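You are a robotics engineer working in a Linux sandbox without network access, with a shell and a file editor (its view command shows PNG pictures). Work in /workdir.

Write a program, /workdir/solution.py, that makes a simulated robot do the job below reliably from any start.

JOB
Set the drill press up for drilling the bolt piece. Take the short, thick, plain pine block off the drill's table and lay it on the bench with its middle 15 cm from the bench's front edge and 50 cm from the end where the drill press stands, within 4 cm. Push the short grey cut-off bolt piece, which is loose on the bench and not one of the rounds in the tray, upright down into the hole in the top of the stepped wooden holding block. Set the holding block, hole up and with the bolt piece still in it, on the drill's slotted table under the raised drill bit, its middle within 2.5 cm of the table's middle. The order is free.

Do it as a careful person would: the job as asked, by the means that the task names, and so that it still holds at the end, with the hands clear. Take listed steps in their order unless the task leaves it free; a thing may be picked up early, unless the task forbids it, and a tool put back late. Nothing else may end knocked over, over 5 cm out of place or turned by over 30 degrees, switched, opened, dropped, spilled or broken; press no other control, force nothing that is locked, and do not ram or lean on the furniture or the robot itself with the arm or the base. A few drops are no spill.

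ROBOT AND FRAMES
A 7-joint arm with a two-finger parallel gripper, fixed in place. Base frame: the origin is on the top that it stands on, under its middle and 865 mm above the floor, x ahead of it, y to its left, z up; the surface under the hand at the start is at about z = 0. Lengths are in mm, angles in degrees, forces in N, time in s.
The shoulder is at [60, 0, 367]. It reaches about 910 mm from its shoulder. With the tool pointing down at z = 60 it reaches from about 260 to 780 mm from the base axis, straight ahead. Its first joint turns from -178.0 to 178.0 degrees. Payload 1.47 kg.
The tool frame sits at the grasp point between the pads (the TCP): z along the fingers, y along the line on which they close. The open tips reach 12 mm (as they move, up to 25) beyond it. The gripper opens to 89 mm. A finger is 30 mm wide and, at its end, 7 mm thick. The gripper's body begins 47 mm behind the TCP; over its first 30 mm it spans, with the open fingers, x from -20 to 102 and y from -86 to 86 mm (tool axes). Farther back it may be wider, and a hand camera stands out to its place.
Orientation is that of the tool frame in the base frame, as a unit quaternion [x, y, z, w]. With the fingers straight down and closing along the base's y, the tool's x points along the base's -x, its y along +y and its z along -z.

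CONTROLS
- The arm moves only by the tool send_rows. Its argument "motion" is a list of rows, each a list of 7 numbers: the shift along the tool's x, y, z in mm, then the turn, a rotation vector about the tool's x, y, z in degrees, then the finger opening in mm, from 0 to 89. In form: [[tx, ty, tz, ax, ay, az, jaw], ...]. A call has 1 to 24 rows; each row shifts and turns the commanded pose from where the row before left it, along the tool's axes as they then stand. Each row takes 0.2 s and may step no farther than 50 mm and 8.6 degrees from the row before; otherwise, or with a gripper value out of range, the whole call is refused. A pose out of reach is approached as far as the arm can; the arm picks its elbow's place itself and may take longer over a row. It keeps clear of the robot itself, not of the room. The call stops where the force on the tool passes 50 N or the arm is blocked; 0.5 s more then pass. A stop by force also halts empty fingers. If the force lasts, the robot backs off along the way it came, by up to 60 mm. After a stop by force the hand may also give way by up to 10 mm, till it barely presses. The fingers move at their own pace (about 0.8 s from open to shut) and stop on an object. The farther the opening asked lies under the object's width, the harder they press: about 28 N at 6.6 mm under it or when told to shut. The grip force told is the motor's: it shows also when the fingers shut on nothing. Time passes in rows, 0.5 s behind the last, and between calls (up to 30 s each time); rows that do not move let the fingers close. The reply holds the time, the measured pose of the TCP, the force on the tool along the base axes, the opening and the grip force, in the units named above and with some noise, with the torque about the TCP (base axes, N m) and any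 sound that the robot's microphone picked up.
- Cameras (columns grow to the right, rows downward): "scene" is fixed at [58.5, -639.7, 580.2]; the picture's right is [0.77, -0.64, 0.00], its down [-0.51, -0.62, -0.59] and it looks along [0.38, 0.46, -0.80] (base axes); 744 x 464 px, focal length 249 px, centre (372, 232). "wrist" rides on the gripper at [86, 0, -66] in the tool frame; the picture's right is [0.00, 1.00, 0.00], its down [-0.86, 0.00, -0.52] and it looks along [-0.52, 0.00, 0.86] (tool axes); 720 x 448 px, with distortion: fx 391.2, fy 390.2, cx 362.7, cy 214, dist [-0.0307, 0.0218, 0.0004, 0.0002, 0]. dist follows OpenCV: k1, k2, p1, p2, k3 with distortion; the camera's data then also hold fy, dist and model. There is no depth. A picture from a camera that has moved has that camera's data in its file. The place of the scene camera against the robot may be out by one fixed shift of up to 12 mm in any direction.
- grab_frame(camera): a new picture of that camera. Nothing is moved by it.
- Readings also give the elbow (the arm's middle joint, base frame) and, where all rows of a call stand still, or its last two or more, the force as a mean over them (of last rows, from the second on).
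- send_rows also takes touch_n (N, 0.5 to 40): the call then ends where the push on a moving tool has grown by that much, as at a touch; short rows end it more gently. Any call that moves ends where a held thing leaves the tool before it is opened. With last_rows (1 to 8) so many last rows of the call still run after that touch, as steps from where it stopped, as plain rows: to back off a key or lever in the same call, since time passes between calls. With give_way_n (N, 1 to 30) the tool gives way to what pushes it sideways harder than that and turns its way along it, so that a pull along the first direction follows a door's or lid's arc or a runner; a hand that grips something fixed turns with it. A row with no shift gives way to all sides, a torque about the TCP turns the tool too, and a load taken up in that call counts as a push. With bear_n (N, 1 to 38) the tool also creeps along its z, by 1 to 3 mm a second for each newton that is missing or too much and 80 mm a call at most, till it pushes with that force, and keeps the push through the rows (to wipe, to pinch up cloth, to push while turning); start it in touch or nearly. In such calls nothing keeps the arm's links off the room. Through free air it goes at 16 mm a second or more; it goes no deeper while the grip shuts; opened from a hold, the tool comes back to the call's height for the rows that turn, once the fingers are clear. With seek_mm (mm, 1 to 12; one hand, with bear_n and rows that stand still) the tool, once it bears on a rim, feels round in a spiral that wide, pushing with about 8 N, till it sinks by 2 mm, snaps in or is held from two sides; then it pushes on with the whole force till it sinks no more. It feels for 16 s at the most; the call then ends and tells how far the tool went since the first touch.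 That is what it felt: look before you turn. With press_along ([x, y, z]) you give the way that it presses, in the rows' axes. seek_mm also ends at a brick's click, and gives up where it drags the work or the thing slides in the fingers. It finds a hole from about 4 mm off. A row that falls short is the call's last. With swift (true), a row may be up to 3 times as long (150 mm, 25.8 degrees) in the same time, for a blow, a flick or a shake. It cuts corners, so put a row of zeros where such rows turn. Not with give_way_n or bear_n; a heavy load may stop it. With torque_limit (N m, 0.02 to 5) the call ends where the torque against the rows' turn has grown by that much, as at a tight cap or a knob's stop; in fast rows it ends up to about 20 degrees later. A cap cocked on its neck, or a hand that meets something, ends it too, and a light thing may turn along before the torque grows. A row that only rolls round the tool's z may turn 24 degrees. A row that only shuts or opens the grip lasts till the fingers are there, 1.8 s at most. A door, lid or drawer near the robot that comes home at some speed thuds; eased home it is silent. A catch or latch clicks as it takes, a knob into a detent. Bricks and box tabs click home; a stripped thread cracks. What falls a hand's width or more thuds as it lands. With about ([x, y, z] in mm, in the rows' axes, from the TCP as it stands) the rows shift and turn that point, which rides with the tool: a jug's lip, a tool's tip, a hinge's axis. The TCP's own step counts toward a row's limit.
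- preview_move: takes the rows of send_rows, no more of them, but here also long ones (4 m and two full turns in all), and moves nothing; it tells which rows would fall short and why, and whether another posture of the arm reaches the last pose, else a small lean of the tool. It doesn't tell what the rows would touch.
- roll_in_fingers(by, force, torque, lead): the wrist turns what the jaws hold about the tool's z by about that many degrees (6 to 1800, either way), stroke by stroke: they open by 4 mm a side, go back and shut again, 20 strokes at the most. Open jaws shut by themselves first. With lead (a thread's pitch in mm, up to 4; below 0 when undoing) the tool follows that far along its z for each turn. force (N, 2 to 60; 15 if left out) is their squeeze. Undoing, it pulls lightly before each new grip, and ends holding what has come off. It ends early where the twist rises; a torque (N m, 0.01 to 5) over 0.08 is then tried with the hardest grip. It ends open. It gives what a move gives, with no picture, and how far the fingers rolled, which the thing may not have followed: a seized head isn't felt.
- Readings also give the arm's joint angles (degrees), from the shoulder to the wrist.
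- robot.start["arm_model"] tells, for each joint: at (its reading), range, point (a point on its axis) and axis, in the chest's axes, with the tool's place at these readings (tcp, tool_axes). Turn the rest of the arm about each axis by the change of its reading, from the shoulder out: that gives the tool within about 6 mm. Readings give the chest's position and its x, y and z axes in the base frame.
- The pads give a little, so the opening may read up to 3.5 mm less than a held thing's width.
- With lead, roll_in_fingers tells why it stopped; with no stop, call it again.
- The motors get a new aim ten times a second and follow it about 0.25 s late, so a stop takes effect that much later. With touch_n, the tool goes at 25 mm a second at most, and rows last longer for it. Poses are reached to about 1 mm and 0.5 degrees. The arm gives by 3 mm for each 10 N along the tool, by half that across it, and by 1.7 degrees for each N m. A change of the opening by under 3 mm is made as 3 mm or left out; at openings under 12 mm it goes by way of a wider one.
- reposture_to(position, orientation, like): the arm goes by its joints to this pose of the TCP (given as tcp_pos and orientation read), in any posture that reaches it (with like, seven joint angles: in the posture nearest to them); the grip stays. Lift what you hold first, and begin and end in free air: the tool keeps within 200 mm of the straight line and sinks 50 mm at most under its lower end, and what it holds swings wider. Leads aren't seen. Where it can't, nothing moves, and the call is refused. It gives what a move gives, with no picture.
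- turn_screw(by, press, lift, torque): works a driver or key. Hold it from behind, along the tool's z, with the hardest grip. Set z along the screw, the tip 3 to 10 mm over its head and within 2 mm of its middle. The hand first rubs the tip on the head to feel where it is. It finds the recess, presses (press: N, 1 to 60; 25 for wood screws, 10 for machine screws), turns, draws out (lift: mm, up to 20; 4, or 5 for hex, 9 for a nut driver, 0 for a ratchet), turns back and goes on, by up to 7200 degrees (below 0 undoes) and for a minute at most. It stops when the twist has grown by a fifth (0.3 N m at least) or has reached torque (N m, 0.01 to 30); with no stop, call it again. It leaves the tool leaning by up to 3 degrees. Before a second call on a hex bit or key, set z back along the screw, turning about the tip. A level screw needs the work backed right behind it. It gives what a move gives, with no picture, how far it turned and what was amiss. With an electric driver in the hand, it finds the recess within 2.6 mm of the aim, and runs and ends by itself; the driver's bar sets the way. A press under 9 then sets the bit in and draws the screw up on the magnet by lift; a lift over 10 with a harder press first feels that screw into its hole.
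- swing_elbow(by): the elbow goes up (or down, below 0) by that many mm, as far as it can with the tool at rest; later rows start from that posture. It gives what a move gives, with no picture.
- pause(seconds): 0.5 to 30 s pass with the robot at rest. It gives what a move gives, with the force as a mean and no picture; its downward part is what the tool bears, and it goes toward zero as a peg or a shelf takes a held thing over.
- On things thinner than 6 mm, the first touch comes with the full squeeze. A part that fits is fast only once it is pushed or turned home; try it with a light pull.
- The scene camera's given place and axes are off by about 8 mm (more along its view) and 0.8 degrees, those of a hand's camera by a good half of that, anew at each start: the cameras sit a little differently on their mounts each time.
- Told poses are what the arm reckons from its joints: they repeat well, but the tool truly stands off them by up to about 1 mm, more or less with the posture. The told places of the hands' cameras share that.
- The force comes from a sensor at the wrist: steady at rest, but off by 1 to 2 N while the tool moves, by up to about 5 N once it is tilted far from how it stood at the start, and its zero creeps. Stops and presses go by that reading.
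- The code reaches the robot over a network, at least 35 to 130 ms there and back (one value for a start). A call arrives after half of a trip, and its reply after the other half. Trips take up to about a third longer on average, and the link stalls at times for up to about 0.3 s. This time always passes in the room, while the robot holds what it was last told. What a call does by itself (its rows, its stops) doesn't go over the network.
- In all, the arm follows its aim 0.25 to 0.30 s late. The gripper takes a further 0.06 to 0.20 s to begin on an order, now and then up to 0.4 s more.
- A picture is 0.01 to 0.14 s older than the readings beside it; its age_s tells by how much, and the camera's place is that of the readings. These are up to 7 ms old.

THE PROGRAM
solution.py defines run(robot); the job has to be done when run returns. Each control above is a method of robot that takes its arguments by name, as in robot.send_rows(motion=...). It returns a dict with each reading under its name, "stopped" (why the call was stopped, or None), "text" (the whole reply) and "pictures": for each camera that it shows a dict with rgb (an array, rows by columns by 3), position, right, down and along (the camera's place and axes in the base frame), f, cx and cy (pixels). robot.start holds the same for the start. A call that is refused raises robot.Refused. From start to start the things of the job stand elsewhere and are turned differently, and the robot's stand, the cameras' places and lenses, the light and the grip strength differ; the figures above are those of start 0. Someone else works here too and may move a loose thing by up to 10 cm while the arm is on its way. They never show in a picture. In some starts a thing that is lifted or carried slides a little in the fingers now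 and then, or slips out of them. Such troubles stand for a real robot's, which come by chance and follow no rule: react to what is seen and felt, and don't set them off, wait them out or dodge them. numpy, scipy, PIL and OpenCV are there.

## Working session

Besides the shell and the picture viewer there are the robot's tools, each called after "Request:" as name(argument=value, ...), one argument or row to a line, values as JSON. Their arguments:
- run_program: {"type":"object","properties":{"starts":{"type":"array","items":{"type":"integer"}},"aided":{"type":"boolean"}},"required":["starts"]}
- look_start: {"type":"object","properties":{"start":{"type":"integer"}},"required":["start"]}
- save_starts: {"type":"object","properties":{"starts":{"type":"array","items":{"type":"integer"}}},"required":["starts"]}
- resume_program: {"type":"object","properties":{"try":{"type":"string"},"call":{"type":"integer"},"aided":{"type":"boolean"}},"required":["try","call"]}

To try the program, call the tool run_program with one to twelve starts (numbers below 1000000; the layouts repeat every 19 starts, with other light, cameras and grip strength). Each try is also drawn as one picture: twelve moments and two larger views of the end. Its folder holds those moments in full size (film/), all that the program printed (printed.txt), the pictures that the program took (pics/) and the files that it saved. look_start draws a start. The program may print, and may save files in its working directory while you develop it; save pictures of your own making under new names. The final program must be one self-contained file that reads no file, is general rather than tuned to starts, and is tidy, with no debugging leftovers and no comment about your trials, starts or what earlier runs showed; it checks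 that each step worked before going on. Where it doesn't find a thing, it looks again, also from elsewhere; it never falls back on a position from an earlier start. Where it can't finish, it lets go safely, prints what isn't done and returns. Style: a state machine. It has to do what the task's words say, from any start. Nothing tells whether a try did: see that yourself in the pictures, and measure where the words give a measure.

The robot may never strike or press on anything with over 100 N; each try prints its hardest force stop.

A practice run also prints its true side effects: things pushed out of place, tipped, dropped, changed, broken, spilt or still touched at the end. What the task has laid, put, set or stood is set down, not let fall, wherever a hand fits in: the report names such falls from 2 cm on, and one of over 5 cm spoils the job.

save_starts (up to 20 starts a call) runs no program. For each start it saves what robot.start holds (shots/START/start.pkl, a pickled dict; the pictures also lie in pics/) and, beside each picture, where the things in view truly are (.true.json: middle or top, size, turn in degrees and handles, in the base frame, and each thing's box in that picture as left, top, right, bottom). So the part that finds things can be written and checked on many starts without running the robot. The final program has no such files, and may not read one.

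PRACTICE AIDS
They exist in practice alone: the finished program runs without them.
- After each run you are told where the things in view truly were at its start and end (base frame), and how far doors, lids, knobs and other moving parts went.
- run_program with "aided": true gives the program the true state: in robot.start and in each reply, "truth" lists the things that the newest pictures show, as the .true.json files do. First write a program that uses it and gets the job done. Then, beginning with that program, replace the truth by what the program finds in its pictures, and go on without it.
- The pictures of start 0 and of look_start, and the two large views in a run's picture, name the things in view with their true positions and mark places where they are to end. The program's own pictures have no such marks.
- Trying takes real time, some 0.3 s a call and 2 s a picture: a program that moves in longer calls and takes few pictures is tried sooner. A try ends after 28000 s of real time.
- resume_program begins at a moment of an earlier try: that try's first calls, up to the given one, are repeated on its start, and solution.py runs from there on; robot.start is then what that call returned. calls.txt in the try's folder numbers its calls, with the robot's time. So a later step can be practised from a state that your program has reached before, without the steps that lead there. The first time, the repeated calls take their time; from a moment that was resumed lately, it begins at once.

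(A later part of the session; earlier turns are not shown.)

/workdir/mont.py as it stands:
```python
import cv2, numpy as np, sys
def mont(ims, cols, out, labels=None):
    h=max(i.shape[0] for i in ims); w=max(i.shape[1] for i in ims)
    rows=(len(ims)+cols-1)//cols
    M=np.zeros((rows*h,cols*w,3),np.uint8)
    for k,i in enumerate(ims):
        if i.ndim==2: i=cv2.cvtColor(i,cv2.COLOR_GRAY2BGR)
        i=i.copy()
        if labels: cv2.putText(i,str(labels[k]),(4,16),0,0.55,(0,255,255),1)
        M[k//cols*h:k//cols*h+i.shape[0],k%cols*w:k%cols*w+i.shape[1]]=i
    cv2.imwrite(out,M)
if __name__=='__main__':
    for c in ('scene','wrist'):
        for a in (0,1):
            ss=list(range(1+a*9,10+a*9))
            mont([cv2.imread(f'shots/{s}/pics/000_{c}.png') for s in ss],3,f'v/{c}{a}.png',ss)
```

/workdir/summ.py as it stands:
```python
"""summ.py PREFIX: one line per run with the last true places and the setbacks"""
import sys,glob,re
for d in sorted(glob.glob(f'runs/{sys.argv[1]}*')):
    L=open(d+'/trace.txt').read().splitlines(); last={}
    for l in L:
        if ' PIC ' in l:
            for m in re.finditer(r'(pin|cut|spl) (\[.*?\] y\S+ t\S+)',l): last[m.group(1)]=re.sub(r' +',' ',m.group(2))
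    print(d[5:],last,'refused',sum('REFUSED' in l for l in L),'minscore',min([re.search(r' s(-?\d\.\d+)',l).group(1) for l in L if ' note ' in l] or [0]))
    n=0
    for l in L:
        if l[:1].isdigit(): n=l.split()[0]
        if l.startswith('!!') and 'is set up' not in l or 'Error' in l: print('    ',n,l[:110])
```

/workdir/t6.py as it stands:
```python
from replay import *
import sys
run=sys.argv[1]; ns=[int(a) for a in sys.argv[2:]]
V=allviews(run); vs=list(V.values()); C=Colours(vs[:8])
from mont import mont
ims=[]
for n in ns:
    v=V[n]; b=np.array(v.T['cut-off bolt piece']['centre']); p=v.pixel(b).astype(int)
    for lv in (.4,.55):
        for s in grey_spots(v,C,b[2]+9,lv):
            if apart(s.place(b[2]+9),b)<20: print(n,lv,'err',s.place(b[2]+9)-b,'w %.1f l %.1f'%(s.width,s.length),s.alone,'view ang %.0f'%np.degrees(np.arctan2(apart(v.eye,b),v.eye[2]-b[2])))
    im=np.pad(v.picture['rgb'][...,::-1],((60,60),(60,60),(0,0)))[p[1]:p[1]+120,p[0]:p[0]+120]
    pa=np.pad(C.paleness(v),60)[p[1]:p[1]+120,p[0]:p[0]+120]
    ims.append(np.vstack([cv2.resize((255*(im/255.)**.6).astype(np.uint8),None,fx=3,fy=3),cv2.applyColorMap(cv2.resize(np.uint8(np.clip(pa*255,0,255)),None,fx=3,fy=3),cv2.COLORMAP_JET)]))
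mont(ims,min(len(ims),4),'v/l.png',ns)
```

Request:
run_program(
  starts=[11,18,4,3,8],
  aided=true,
)

```text
start 11: the program ran to its end; ended at 700 s after 573 calls; force stops 0; side effects: none; picture: runs/010_start11/film.png
truly, at the start (base frame, mm): pine packer middle [658.0, -332.0, 151.0], turned -45.0 degrees; cut-off bolt piece middle [591.0, -206.0, 14.0], turned -154.0 degrees; holding block bore top [255.0, -475.0, 23.0], turned -45.0 degrees; split holding block middle [251.0, -471.0, 23.0], turned -45.0 degrees; top of the drill table top [672.0, -318.0, 135.0], turned -45.0 degrees
truly, at the end (base frame, mm): pine packer middle [658.0, -332.0, 151.0], turned -45.0 degrees; cut-off bolt piece middle [357.0, -402.0, 5.0], turned 55.0 degrees; holding block bore top [255.0, -475.0, 23.0], turned -45.0 degrees; split holding block middle [251.0, -471.0, 23.0], turned -45.0 degrees; top of the drill table top [672.0, -318.0, 135.0], turned -45.0 degrees; clamp screw middle [337.0, -174.0, 13.0], turned to -0.0 degrees (shut -6120.0, open 10440.0); right bench drawer middle [305.0, -303.0, -122.0], slid to 0.0 (shut 0.0, open 340.0); rusty screw clamp middle [288.0, -73.0, 12.0], turned -45.0 degrees; aluminium round middle [537.0, -137.0, 9.0], turned 57.0 degrees; steel round middle [472.0, -62.0, 9.0], turned 70.0 degrees; stock tray middle [523.0, -85.0, 8.0], turned -45.0 degrees; brass round middle [519.0, -77.0, 9.0], turned 115.0 degrees; drill table middle [688.0, -298.0, 126.0], turned to 0.0 degrees (shut 0.0, open 60.0); aluminium round middle [575.0, -109.0, 9.0], turned 145.0 degrees; steel round middle [502.0, -51.0, 9.0], turned 30.0 degrees; brass round middle [557.0, -81.0, 9.0], turned 37.0 degrees
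truly, parts that move: clamp screw turns from -6120 (shut) to 10440 (open) degrees: -0 at the start, -0 to -0 on the way, -0 at the end; drill table turns from 0 (shut) to 60 (open) degrees: 0 at the start, 0 to 0 on the way, 0 at the end; chuck collar turns from 0 (shut) to 360 (open) degrees: -0 at the start, -0 to -0 on the way, -0 at the end; chuck sleeve turns from -290 (shut) to 700 (open) degrees: 0 at the start, 0 to 0 on the way, 0 at the end; work lamp button slides from 0 (shut) to 3 (open) mm: -0 at the start, -0 to -0 on the way, -0 at the end; table collar slides from 0 (shut) to 130 (open) mm: -0 at the start, -0 to -0 on the way, -0 at the end; clamp pad slides from -34 (shut) to 58 (open) mm: 0 at the start, 0 to 0 on the way, 0 at the end; right bench drawer slides from 0 (shut) to 340 (open) mm: 0 at the start, 0 to 0 on the way, 0 at the end
insert_bolt: the bolt piece slipped out of the fingers
find_bolt: the bolt piece is not to be seen
find_bolt: the bolt piece is not to be seen
find_bolt: the bolt piece is not to be seen
find_bolt: the bolt piece is not to be seen
find_bolt: the bolt piece is not to be seen
find_bolt: the bolt piece is not to be seen
find_bolt: the bolt piece is not to be seen
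find_bolt: the bolt piece is not to be seen
find_bolt: the bolt piece is not to be seen
find_bolt: the bolt piece is not to be seen
find_bolt: the bolt piece is not to be seen
Not done: the bolt piece is not in the holding block's hole; the pine block does not lie at its place on the bench; the holding block does not stand on the middle of the drill's table

start 18: the program ran to its end; ended at 200 s after 174 calls; force stops 0; side effects: none; picture: runs/010_start18/film.png
truly, at the start (base frame, mm): pine packer middle [658.0, -332.0, 151.0], turned -45.0 degrees; cut-off bolt piece middle [404.0, -341.0, 14.0], turned 165.0 degrees; holding block bore top [287.0, -405.0, 23.0], turned -45.0 degrees; split holding block middle [283.0, -401.0, 23.0], turned -45.0 degrees; quill lock lever middle [610.0, -313.0, 407.0], turned to 90.0 degrees (shut 0.0, open 90.0); clamp screw middle [337.0, -174.0, 13.0], turned to -0.0 degrees (shut -6120.0, open 10440.0); start button middle [626.0, -359.0, 424.0], slid to -0.0 (shut 0.0, open 4.0); speed dial middle [636.0, -377.0, 454.0], turned to -0.0 degrees (shut 0.0, open 220.0); clamp pad middle [270.0, -107.0, 12.0], slid to 0.0 (shut -34.0, open 58.0); stop button middle [655.0, -384.0, 424.0], slid to -0.0 (shut 0.0, open 4.0); chuck collar middle [681.0, -324.0, 350.0], turned to -0.0 degrees (shut 0.0, open 360.0); chuck sleeve middle [681.0, -324.0, 326.0], turned to 0.0 degrees (shut -290.0, open 700.0); rusty screw clamp middle [288.0, -73.0, 12.0], turned -45.0 degrees; quill middle [681.0, -324.0, 427.0], slid to -36.0 (shut -36.0, open 14.0); 9.5 mm drill bit middle [681.0, -324.0, 260.0], turned -45.0 degrees
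truly, at the end (base frame, mm): pine packer middle [162.0, -230.0, 16.0], turned 45.0 degrees; cut-off bolt piece middle [287.0, -402.0, 36.0], turned 153.0 degrees; holding block bore top [286.0, -402.0, 23.0], turned -45.0 degrees; split holding block middle [283.0, -398.0, 23.0], turned -45.0 degrees; top of the drill table top [672.0, -318.0, 135.0], turned -45.0 degrees; clamp screw middle [337.0, -174.0, 13.0], turned to 0.0 degrees (shut -6120.0, open 10440.0); clamp pad middle [270.0, -107.0, 12.0], slid to 0.0 (shut -34.0, open 58.0); right bench drawer middle [305.0, -303.0, -122.0], slid to 0.0 (shut 0.0, open 340.0); rusty screw clamp middle [288.0, -73.0, 12.0], turned -45.0 degrees; quill lock lever middle [610.0, -313.0, 407.0], turned to 90.0 degrees (shut 0.0, open 90.0); start button middle [626.0, -359.0, 424.0], slid to -0.0 (shut 0.0, open 4.0); 9.5 mm drill bit middle [681.0, -324.0, 260.0], turned -45.0 degrees; chuck sleeve middle [681.0, -324.0, 326.0], turned to 0.0 degrees (shut -290.0, open 700.0); speed dial middle [636.0, -377.0, 454.0], turned to -0.0 degrees (shut 0.0, open 220.0); chuck collar middle [681.0, -324.0, 350.0], turned to -0.0 degrees (shut 0.0, open 360.0); stop button middle [655.0, -384.0, 424.0], slid to -0.0 (shut 0.0, open 4.0)
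truly, parts that move: quill lock lever turns from 0 (shut) to 90 (open) degrees: 90 at the start, 90 to 90 on the way, 90 at the end; clamp screw turns from -6120 (shut) to 10440 (open) degrees: -0 at the start, -0 to -0 on the way, 0 at the end; start button slides from 0 (shut) to 4 (open) mm: -0 at the start, -0 to -0 on the way, -0 at the end; speed dial turns from 0 (shut) to 220 (open) degrees: -0 at the start, -0 to -0 on the way, -0 at the end; clamp pad slides from -34 (shut) to 58 (open) mm: 0 at the start, 0 to 0 on the way, 0 at the end; stop button slides from 0 (shut) to 4 (open) mm: -0 at the start, -0 to -0 on the way, -0 at the end; chuck collar turns from 0 (shut) to 360 (open) degrees: -0 at the start, -0 to -0 on the way, -0 at the end; chuck sleeve turns from -290 (shut) to 700 (open) degrees: 0 at the start, 0 to 0 on the way, 0 at the end
pick_up: the pine block has moved
find_block: there is no room for a grip
find_block: there is no room for a grip
find_block: there is no room for a grip
find_block: there is no room for a grip
find_block: there is no room for a grip
find_block: there is no room for a grip
find_block: there is no room for a grip
find_block: there is no room for a grip
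find_block: there is no room for a grip
find_block: there is no room for a grip
find_block: there is no room for a grip
find_block: there is no room for a grip
Not done: the holding block does not stand on the middle of the drill's table

start 4: the program ran to its end; ended at 252 s after 188 calls; force stops 0; side effects: none; picture: runs/010_start4/film.png
truly, at the start (base frame, mm): pine packer middle [728.0, -332.0, 151.0], turned -45.0 degrees; workbench top [148.0, 276.0, 0.0], turned -45.0 degrees; cut-off bolt piece middle [701.0, -142.0, 14.0], turned -39.0 degrees; holding block bore top [444.0, -417.0, 23.0], turned -45.0 degrees; split holding block middle [441.0, -413.0, 23.0], turned -45.0 degrees; top of the drill table top [742.0, -318.0, 135.0], turned -45.0 degrees; quill lock lever middle [681.0, -313.0, 407.0], turned to 90.0 degrees (shut 0.0, open 90.0); start button middle [697.0, -359.0, 424.0], slid to -0.0 (shut 0.0, open 4.0); speed dial middle [706.0, -378.0, 454.0], turned to -0.0 degrees (shut 0.0, open 220.0)
truly, at the end (base frame, mm): pine packer middle [237.0, -232.0, 16.0], turned 65.0 degrees; workbench top [148.0, 276.0, 0.0], turned -45.0 degrees; holding block bore top [740.0, -322.0, 157.0], turned -44.0 degrees; split holding block middle [736.0, -318.0, 158.0], turned -44.0 degrees; top of the drill table top [742.0, -318.0, 135.0], turned -45.0 degrees; clamp pad middle [340.0, -107.0, 12.0], slid to 0.0 (shut -34.0, open 58.0); clamp screw middle [407.0, -174.0, 13.0], turned to -0.0 degrees (shut -6120.0, open 10440.0); rusty screw clamp middle [358.0, -73.0, 12.0], turned -45.0 degrees; vice screw middle [213.0, 98.0, 43.0], turned to -0.0 degrees (shut -4200.0, open 3540.0); right bench drawer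 middle [375.0, -303.0, -122.0], slid to 0.0 (shut 0.0, open 340.0); thread tap middle [368.0, 93.0, 9.0], turned 35.0 degrees
truly, parts that move: quill lock lever turns from 0 (shut) to 90 (open) degrees: 90 at the start, 90 to 90 on the way, 90 at the end; start button slides from 0 (shut) to 4 (open) mm: -0 at the start, -0 to -0 on the way, -0 at the end; speed dial turns from 0 (shut) to 220 (open) degrees: -0 at the start, -0 to -0 on the way, -0 at the end; stop button slides from 0 (shut) to 4 (open) mm: -0 at the start, -0 to -0 on the way, -0 at the end; chuck collar turns from 0 (shut) to 360 (open) degrees: -0 at the start, -0 to -0 on the way, -0 at the end; chuck sleeve turns from -290 (shut) to 700 (open) degrees: 0 at the start, 0 to 0 on the way, 0 at the end; clamp screw turns from -6120 (shut) to 10440 (open) degrees: -0 at the start, -0 to -0 on the way, -0 at the end; work lamp button slides from 0 (shut) to 3 (open) mm: -0 at the start, -0 to -0 on the way, -0 at the end
pick_up: the pine block has moved
The drill press is set up.

start 3: the program ran to its end; ended at 535 s after 444 calls; force stops 0; side effects: none; picture: runs/010_start3/film.png
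truly, at the start (base frame, mm): pine packer middle [764.0, -367.0, 151.0], turned -45.0 degrees; workbench top [184.0, 240.0, 0.0], turned -45.0 degrees; cut-off bolt piece middle [368.0, -230.0, 14.0], turned 35.0 degrees; holding block bore top [463.0, -326.0, 23.0], turned -45.0 degrees; split holding block middle [460.0, -321.0, 23.0], turned -45.0 degrees; top of the drill table top [778.0, -353.0, 135.0], turned -45.0 degrees; quill lock lever middle [716.0, -348.0, 407.0], turned to 90.0 degrees (shut 0.0, open 90.0); start button middle [733.0, -394.0, 424.0], slid to -0.0 (shut 0.0, open 4.0); speed dial middle [742.0, -413.0, 454.0], turned to -0.0 degrees (shut 0.0, open 220.0); clamp screw middle [443.0, -209.0, 13.0], turned to -0.0 degrees (shut -6120.0, open 10440.0); chuck collar middle [787.0, -360.0, 350.0], turned to -0.0 degrees (shut 0.0, open 360.0); chuck sleeve middle [787.0, -360.0, 326.0], turned to 0.0 degrees (shut -290.0, open 700.0); stop button middle [762.0, -419.0, 424.0], slid to -0.0 (shut 0.0, open 4.0); clamp pad middle [376.0, -142.0, 12.0], slid to 0.0 (shut -34.0, open 58.0); 9.5 mm drill bit middle [787.0, -360.0, 260.0], turned -45.0 degrees; rusty screw clamp middle [394.0, -108.0, 12.0], turned -45.0 degrees
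truly, at the end (base frame, mm): pine packer middle [271.0, -270.0, 16.0], turned 45.0 degrees; workbench top [184.0, 240.0, 0.0], turned -45.0 degrees; holding block bore top [779.0, -358.0, 158.0], turned -44.0 degrees; split holding block middle [775.0, -353.0, 158.0], turned -44.0 degrees; top of the drill table top [778.0, -353.0, 135.0], turned -45.0 degrees; clamp pad middle [375.0, -143.0, 12.0], slid to -0.1 (shut -34.0, open 58.0); clamp screw middle [444.0, -209.0, 13.0], turned to -11.3 degrees (shut -6120.0, open 10440.0); rusty screw clamp middle [392.0, -109.0, 12.0], turned -44.0 degrees; vice screw middle [248.0, 63.0, 43.0], turned to -0.0 degrees (shut -4200.0, open 3540.0); right bench drawer middle [411.0, -339.0, -122.0], slid to 0.0 (shut 0.0, open 340.0); thread tap middle [403.0, 57.0, 9.0], turned 35.0 degrees; steel round middle [578.0, -97.0, 9.0], turned 70.0 degrees; vice jaw middle [184.0, 127.0, 32.0], slid to -0.0 (shut -35.0, open 30.0); drill vice middle [193.0, 119.0, 28.0], turned -45.0 degrees
truly, parts that move: quill lock lever turns from 0 (shut) to 90 (open) degrees: 90 at the start, 90 to 90 on the way, 90 at the end; start button slides from 0 (shut) to 4 (open) mm: -0 at the start, -0 to -0 on the way, -0 at the end; speed dial turns from 0 (shut) to 220 (open) degrees: -0 at the start, -0 to -0 on the way, -0 at the end; clamp screw turns from -6120 (shut) to 10440 (open) degrees: -0 at the start, -11.3 to -0 on the way, -11.3 at the end; chuck collar turns from 0 (shut) to 360 (open) degrees: -0 at the start, -0 to -0 on the way, -0 at the end; chuck sleeve turns from -290 (shut) to 700 (open) degrees: 0 at the start, 0 to 0 on the way, 0 at the end; stop button slides from 0 (shut) to 4 (open) mm: -0 at the start, -0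 to -0 on the way, -0 at the end; clamp pad slides from -34 (shut) to 58 (open) mm: 0 at the start, -0.1 to 0 on the way, -0.1 at the end
pick_up: the holding block slipped out of the fingers
pick_up: the holding block has moved
find_block: the holding block is not to be seen
find_block: the holding block is not to be seen
find_block: the holding block is not to be seen
find_block: the holding block is not to be seen
find_block: the holding block is not to be seen
find_block: the holding block is not to be seen
find_block: the holding block is not to be seen
The drill press is set up.

start 8: the program ran to its end; ended at 254 s after 188 calls; force stops 0; side effects: none; picture: runs/010_start8/film.png
truly, at the start (base frame, mm): pine packer middle [693.0, -297.0, 151.0], turned -45.0 degrees; cut-off bolt piece middle [503.0, -201.0, 14.0], turned -148.0 degrees; holding block bore top [342.0, -399.0, 23.0], turned -45.0 degrees; split holding block middle [339.0, -394.0, 23.0], turned -45.0 degrees; top of the drill table top [707.0, -283.0, 135.0], turned -45.0 degrees; quill lock lever middle [645.0, -278.0, 407.0], turned to 90.0 degrees (shut 0.0, open 90.0); chuck collar middle [716.0, -289.0, 350.0], turned to -0.0 degrees (shut 0.0, open 360.0); chuck sleeve middle [716.0, -289.0, 326.0], turned to 0.0 degrees (shut -290.0, open 700.0); 9.5 mm drill bit middle [716.0, -289.0, 260.0], turned -45.0 degrees; clamp screw middle [372.0, -138.0, 13.0], turned to -0.0 degrees (shut -6120.0, open 10440.0); feed handle middle [803.0, -319.0, 433.0], turned to -121.3 degrees (shut -122.0, open 48.0); drill table middle [723.0, -262.0, 126.0], turned to 0.0 degrees (shut 0.0, open 60.0)
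truly, at the end (base frame, mm): pine packer middle [199.0, -194.0, 16.0], turned 45.0 degrees; holding block bore top [708.0, -288.0, 158.0], turned -44.0 degrees; split holding block middle [704.0, -284.0, 158.0], turned -44.0 degrees; top of the drill table top [707.0, -283.0, 135.0], turned -45.0 degrees; clamp pad middle [305.0, -72.0, 12.0], slid to 0.0 (shut -34.0, open 58.0); clamp screw middle [372.0, -138.0, 13.0], turned to -0.0 degrees (shut -6120.0, open 10440.0); rusty screw clamp middle [323.0, -37.0, 12.0], turned -45.0 degrees; vice screw middle [177.0, 134.0, 43.0], turned to -0.0 degrees (shut -4200.0, open 3540.0)
truly, parts that move: quill lock lever turns from 0 (shut) to 90 (open) degrees: 90 at the start, 90 to 90 on the way, 90 at the end; chuck collar turns from 0 (shut) to 360 (open) degrees: -0 at the start, -0 to -0 on the way, -0 at the end; chuck sleeve turns from -290 (shut) to 700 (open) degrees: 0 at the start, 0 to 0 on the way, 0 at the end; clamp screw turns from -6120 (shut) to 10440 (open) degrees: -0 at the start, -0 to -0 on the way, -0 at the end; feed handle turns from -122 (shut) to 48 (open) degrees: -121.3 at the start, -121.3 to -121.3 on the way, -121.3 at the end; drill table turns from 0 (shut) to 60 (open) degrees: 0 at the start, 0 to 0 on the way, -0 at the end; belt guard lid turns from 0 (shut) to 105 (open) degrees: -0 at the start, -0 to -0 on the way, -0 at the end; work lamp button slides from 0 (shut) to 3 (open) mm: -0 at the start, -0 to -0 on the way, -0 at the end
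pick_up: the holding block slipped out of the fingers
The drill press is set up.
```

```bash
cd /workdir; python summ.py 010 | awk '!s[$2 $3 $4 $5 $6 $7]++ || /start/' | cut -c1-200; grep -B5 -A12 "slipped" runs/010_start11/trace.txt | cut -c1-120; grep -A28 "slipped" runs/010_start3/trace.txt | grep -v repo | cut -c1-120
```

```text
010_start11 {'pin': '[-81. 431.6 151. ] y-45 t0', 'cut': '[-243.2 168.5 5. ] y55 t90', 'spl': '[-268.8 44.7 23. ] y-45 t0'} refused 11 minscore 0.77
     57 !! insert_bolt: the bolt piece slipped out of the fingers
     103 !! find_bolt: the bolt piece is not to be seen
     573 !! Not done: the bolt piece is not in the holding block's hole; the pine block does not lie at its place on th
010_start18 {'pin': '[-499.6 148.1 16. ] y45 t0', 'cut': '[-289.5 115.8 36. ] y153 t0', 'spl': '[-295.1 115.8 23. ] y-45 t0'} refused 1 minscore 0.69
     84 !! pick_up: the pine block has moved
     141 !! find_block: there is no room for a grip
     174 !! Not done: the holding block does not stand on the middle of the drill's table
010_start3 {'pin': '[-499.5 147.7 16. ] y45 t0', 'cut': '[-78. 444.7 171. ] y36 t0', 'spl': '[-84.4 445.4 158. ] y-44 t0'} refused 0 minscore 0.52
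     134 !! pick_up: the holding block slipped out of the fingers
     163 !! pick_up: the holding block has moved
     196 !! find_block: the holding block is not to be seen
010_start4 {'pin': '[-499.4 149. 16. ] y65 t0', 'cut': '[-81.3 442.8 171. ] y178 t0', 'spl': '[-87. 442.8 158. ] y-44 t0'} refused 0 minscore 0.61
010_start8 {'pin': '[-499.1 150. 16. ] y45 t0', 'cut': '[-75.3 447.1 171. ] y145 t0', 'spl': '[-81. 447.1 158. ] y-44 t0'} refused 1 minscore 0.59
54 send 5  t67 [-218.7  471.6   85.5] az129 l-10 F [ 0.6 -0.1 -0.8] g 9.2 27.3 [ -13   36   -7  113   -3   22 -145] 
== insert_bolt
55 repo 0  t69 [-236.6  366.5   92.8] az80 l-6 F [ 0.5 -0.4 -0.6] g 9.2 27.8 [ -24   30   -6  120   -5   28 -104] 
56 repo 0  t70 [-255.1  260.5   99.4] az30 l-3 F [ 0.1 -0.1 -0.9] g 9.2 27.6 [-38  26  -4 125  -2  30 -70] 
57 repo 0  t72 [-273.2  155.2  106.2] az-19 l2 F [ 0.3  0.1 -0.6] g 0.0 22.9 [-56  23   0 129   2  27 -39] the held thin
!! insert_bolt: the bolt piece slipped out of the fingers
== recover
59 send 1  t75 [-273.2  155.5  106.2] az-19 l1 F [ 0.5  0.1 -0.6] g 22.1 0.0 [-56  23   0 129   2  27 -39] 
== find_bolt
60 repo 0  t76 [-303.1   52.9  228.9] az-69 l31 F [ 0.2 -0.9 -0.6] g 22.1 0.0 [-64  -1  -5 152  -3  -2   3] 
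62 PIC  pin [-81.  431.6 151. ] y-45 t0 cut [-243.2  168.5    5. ] y55 t90 spl [-268.8   44.7   23. ] y-45 t0
   note holding block [-267.5   44.6    0. ] y-46.0 s0.87 [173.   48.   46.5]
63 repo 0  t79 [-305.8  166.   229.2] az-55 l31 F [ 1.6  0.1 -1. ] g 22.1 0.0 [-56  -8   0 159  -4  -2   3] 
65 PIC  pin [-81.  431.6 151. ] y-45 t0 cut [-243.2  168.5    5. ] y55 t90 spl [-268.8   44.7   23. ] y-45 t0
66 repo 0  t82 [-281.9  173.2  103.9] az-54 l31 F [ 0.9 -0.2 -0.6] g 22.1 0.0 [-52  24  -2 152  -1 -27   1] 
68 PIC  pin [-81.  431.6 151. ] y-45 t0 cut [-243.2  168.5    5. ] y55 t90 spl [-268.8   44.7   23. ] y-45 t0
69 repo 0  t84 [-338.4  184.5  228.8] az-53 l31 F [ 1.6 -0.1 -1. ] g 22.1 0.1 [-54 -14   2 166   2  -2  -2] 
71 PIC  pin [-81.  431.6 151. ] y-45 t0 cut [-243.2  168.5    5. ] y55 t90 spl [-268.8   44.7   23. ] y-45 t0
!! pick_up: the holding block slipped out of the fingers
== recover
136 send 1  t184 [-352.   246.2   84.7] az-45 l57 F [0.8 1.7 0.5] g 22.0 0.0 [-30  52  -4 144  10 -72   6] 
137 send 6 {'touch_n': 12} t187 [-398.4  245.8  115.1] az-45 l57 F [0.7 1.4 0.8] g 22.0 0.0 [-28  46  -3 155  11 -76   7
== find_block
141 PIC  pin [-499.5  147.7   16. ] y45 t0 cut [-330.5  243.2   40. ] y34 t12 spl [-336.1  246.    28. ] y-48 t11
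144 PIC  pin [-499.5  147.7   16. ] y45 t0 cut [-330.5  243.2   40. ] y34 t11 spl [-336.1  246.    28. ] y-48 t11
147 PIC  pin [-499.5  147.7   16. ] y45 t0 cut [-330.5  243.2   40. ] y34 t11 spl [-336.1  246.    28. ] y-48 t11
150 PIC  pin [-499.5  147.7   16. ] y45 t0 cut [-330.5  243.2   40. ] y34 t11 spl [-336.1  246.    28. ] y-48 t11
153 PIC  pin [-499.5  147.7   16. ] y45 t0 cut [-330.5  243.2   40. ] y34 t11 spl [-336.1  246.    28. ] y-48 t11
   note holding block [-333.4  247.2    0. ] y-48.6 s0.58 [173.   48.   46.5]
== pick_up
154 send 1  t204 [-370.7  231.1  229. ] az-40 l31 F [0.1 0.6 0.3] g 70.4 0.2 [-31  -2 -10 153  -5  -2   4] 
159 PIC  pin [-499.5  147.7   16. ] y45 t0 cut [-329.7  242.5   40. ] y34 t11 spl [-336.1  246.    28. ] y-48 t11
   note holding block [-330.3  243.3    0. ] y-46.0 s0.58 [173.   48.   46.5]
160 send 1  t210 [-353.7  244.9   85. ] az-48 l57 F [0.3 0.8 0.9] g 70.4 0.1 [-24  52  -6 144  16 -71  10] 
161 send 10 {'touch_n': 8} t213 [-353.4  245.6   39.7] az-48 l57 F [0.5 1.  0.6] g 70.4 0.0 [-25  62  -5 137  15 -74  12
163 PIC  pin [-499.5  147.7   16. ] y45 t0 cut [-330.5  241.8   40. ] y34 t11 spl [-336.1  246.    28. ] y-48 t11
   note holding block [-329.   250.8    0. ] y-51.6 s0.52 [173.   48.   46.5]
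!! pick_up: the holding block has moved
```

```bash
cd /workdir && python t6.py 010_start11 62 65 68 71; cp v/l.png v/a.png; python replay.py 010_start3 141 163; python - <<'E'
import cv2,numpy as np
a=cv2.imread('v/a.png');b=cv2.imread('v/l.png');cv2.imwrite('v/l.png',cv2.resize(np.vstack([a,b]),None,fx=.8,fy=.8,interpolation=cv2.INTER_AREA))
E
```

```text
62 0.4 err [-1.5 -2.3  9. ] w 6.1 l 28.8 True view ang 22
65 0.4 err [-0.1 -0.1  9. ] w 6.2 l 27.6 True view ang 4
68 0.4 err [ 0.6 -0.5  9. ] w 6.2 l 27.9 True view ang 2
71 0.4 err [0.1 0.7 9. ] w 6.2 l 28.4 True view ang 10
```

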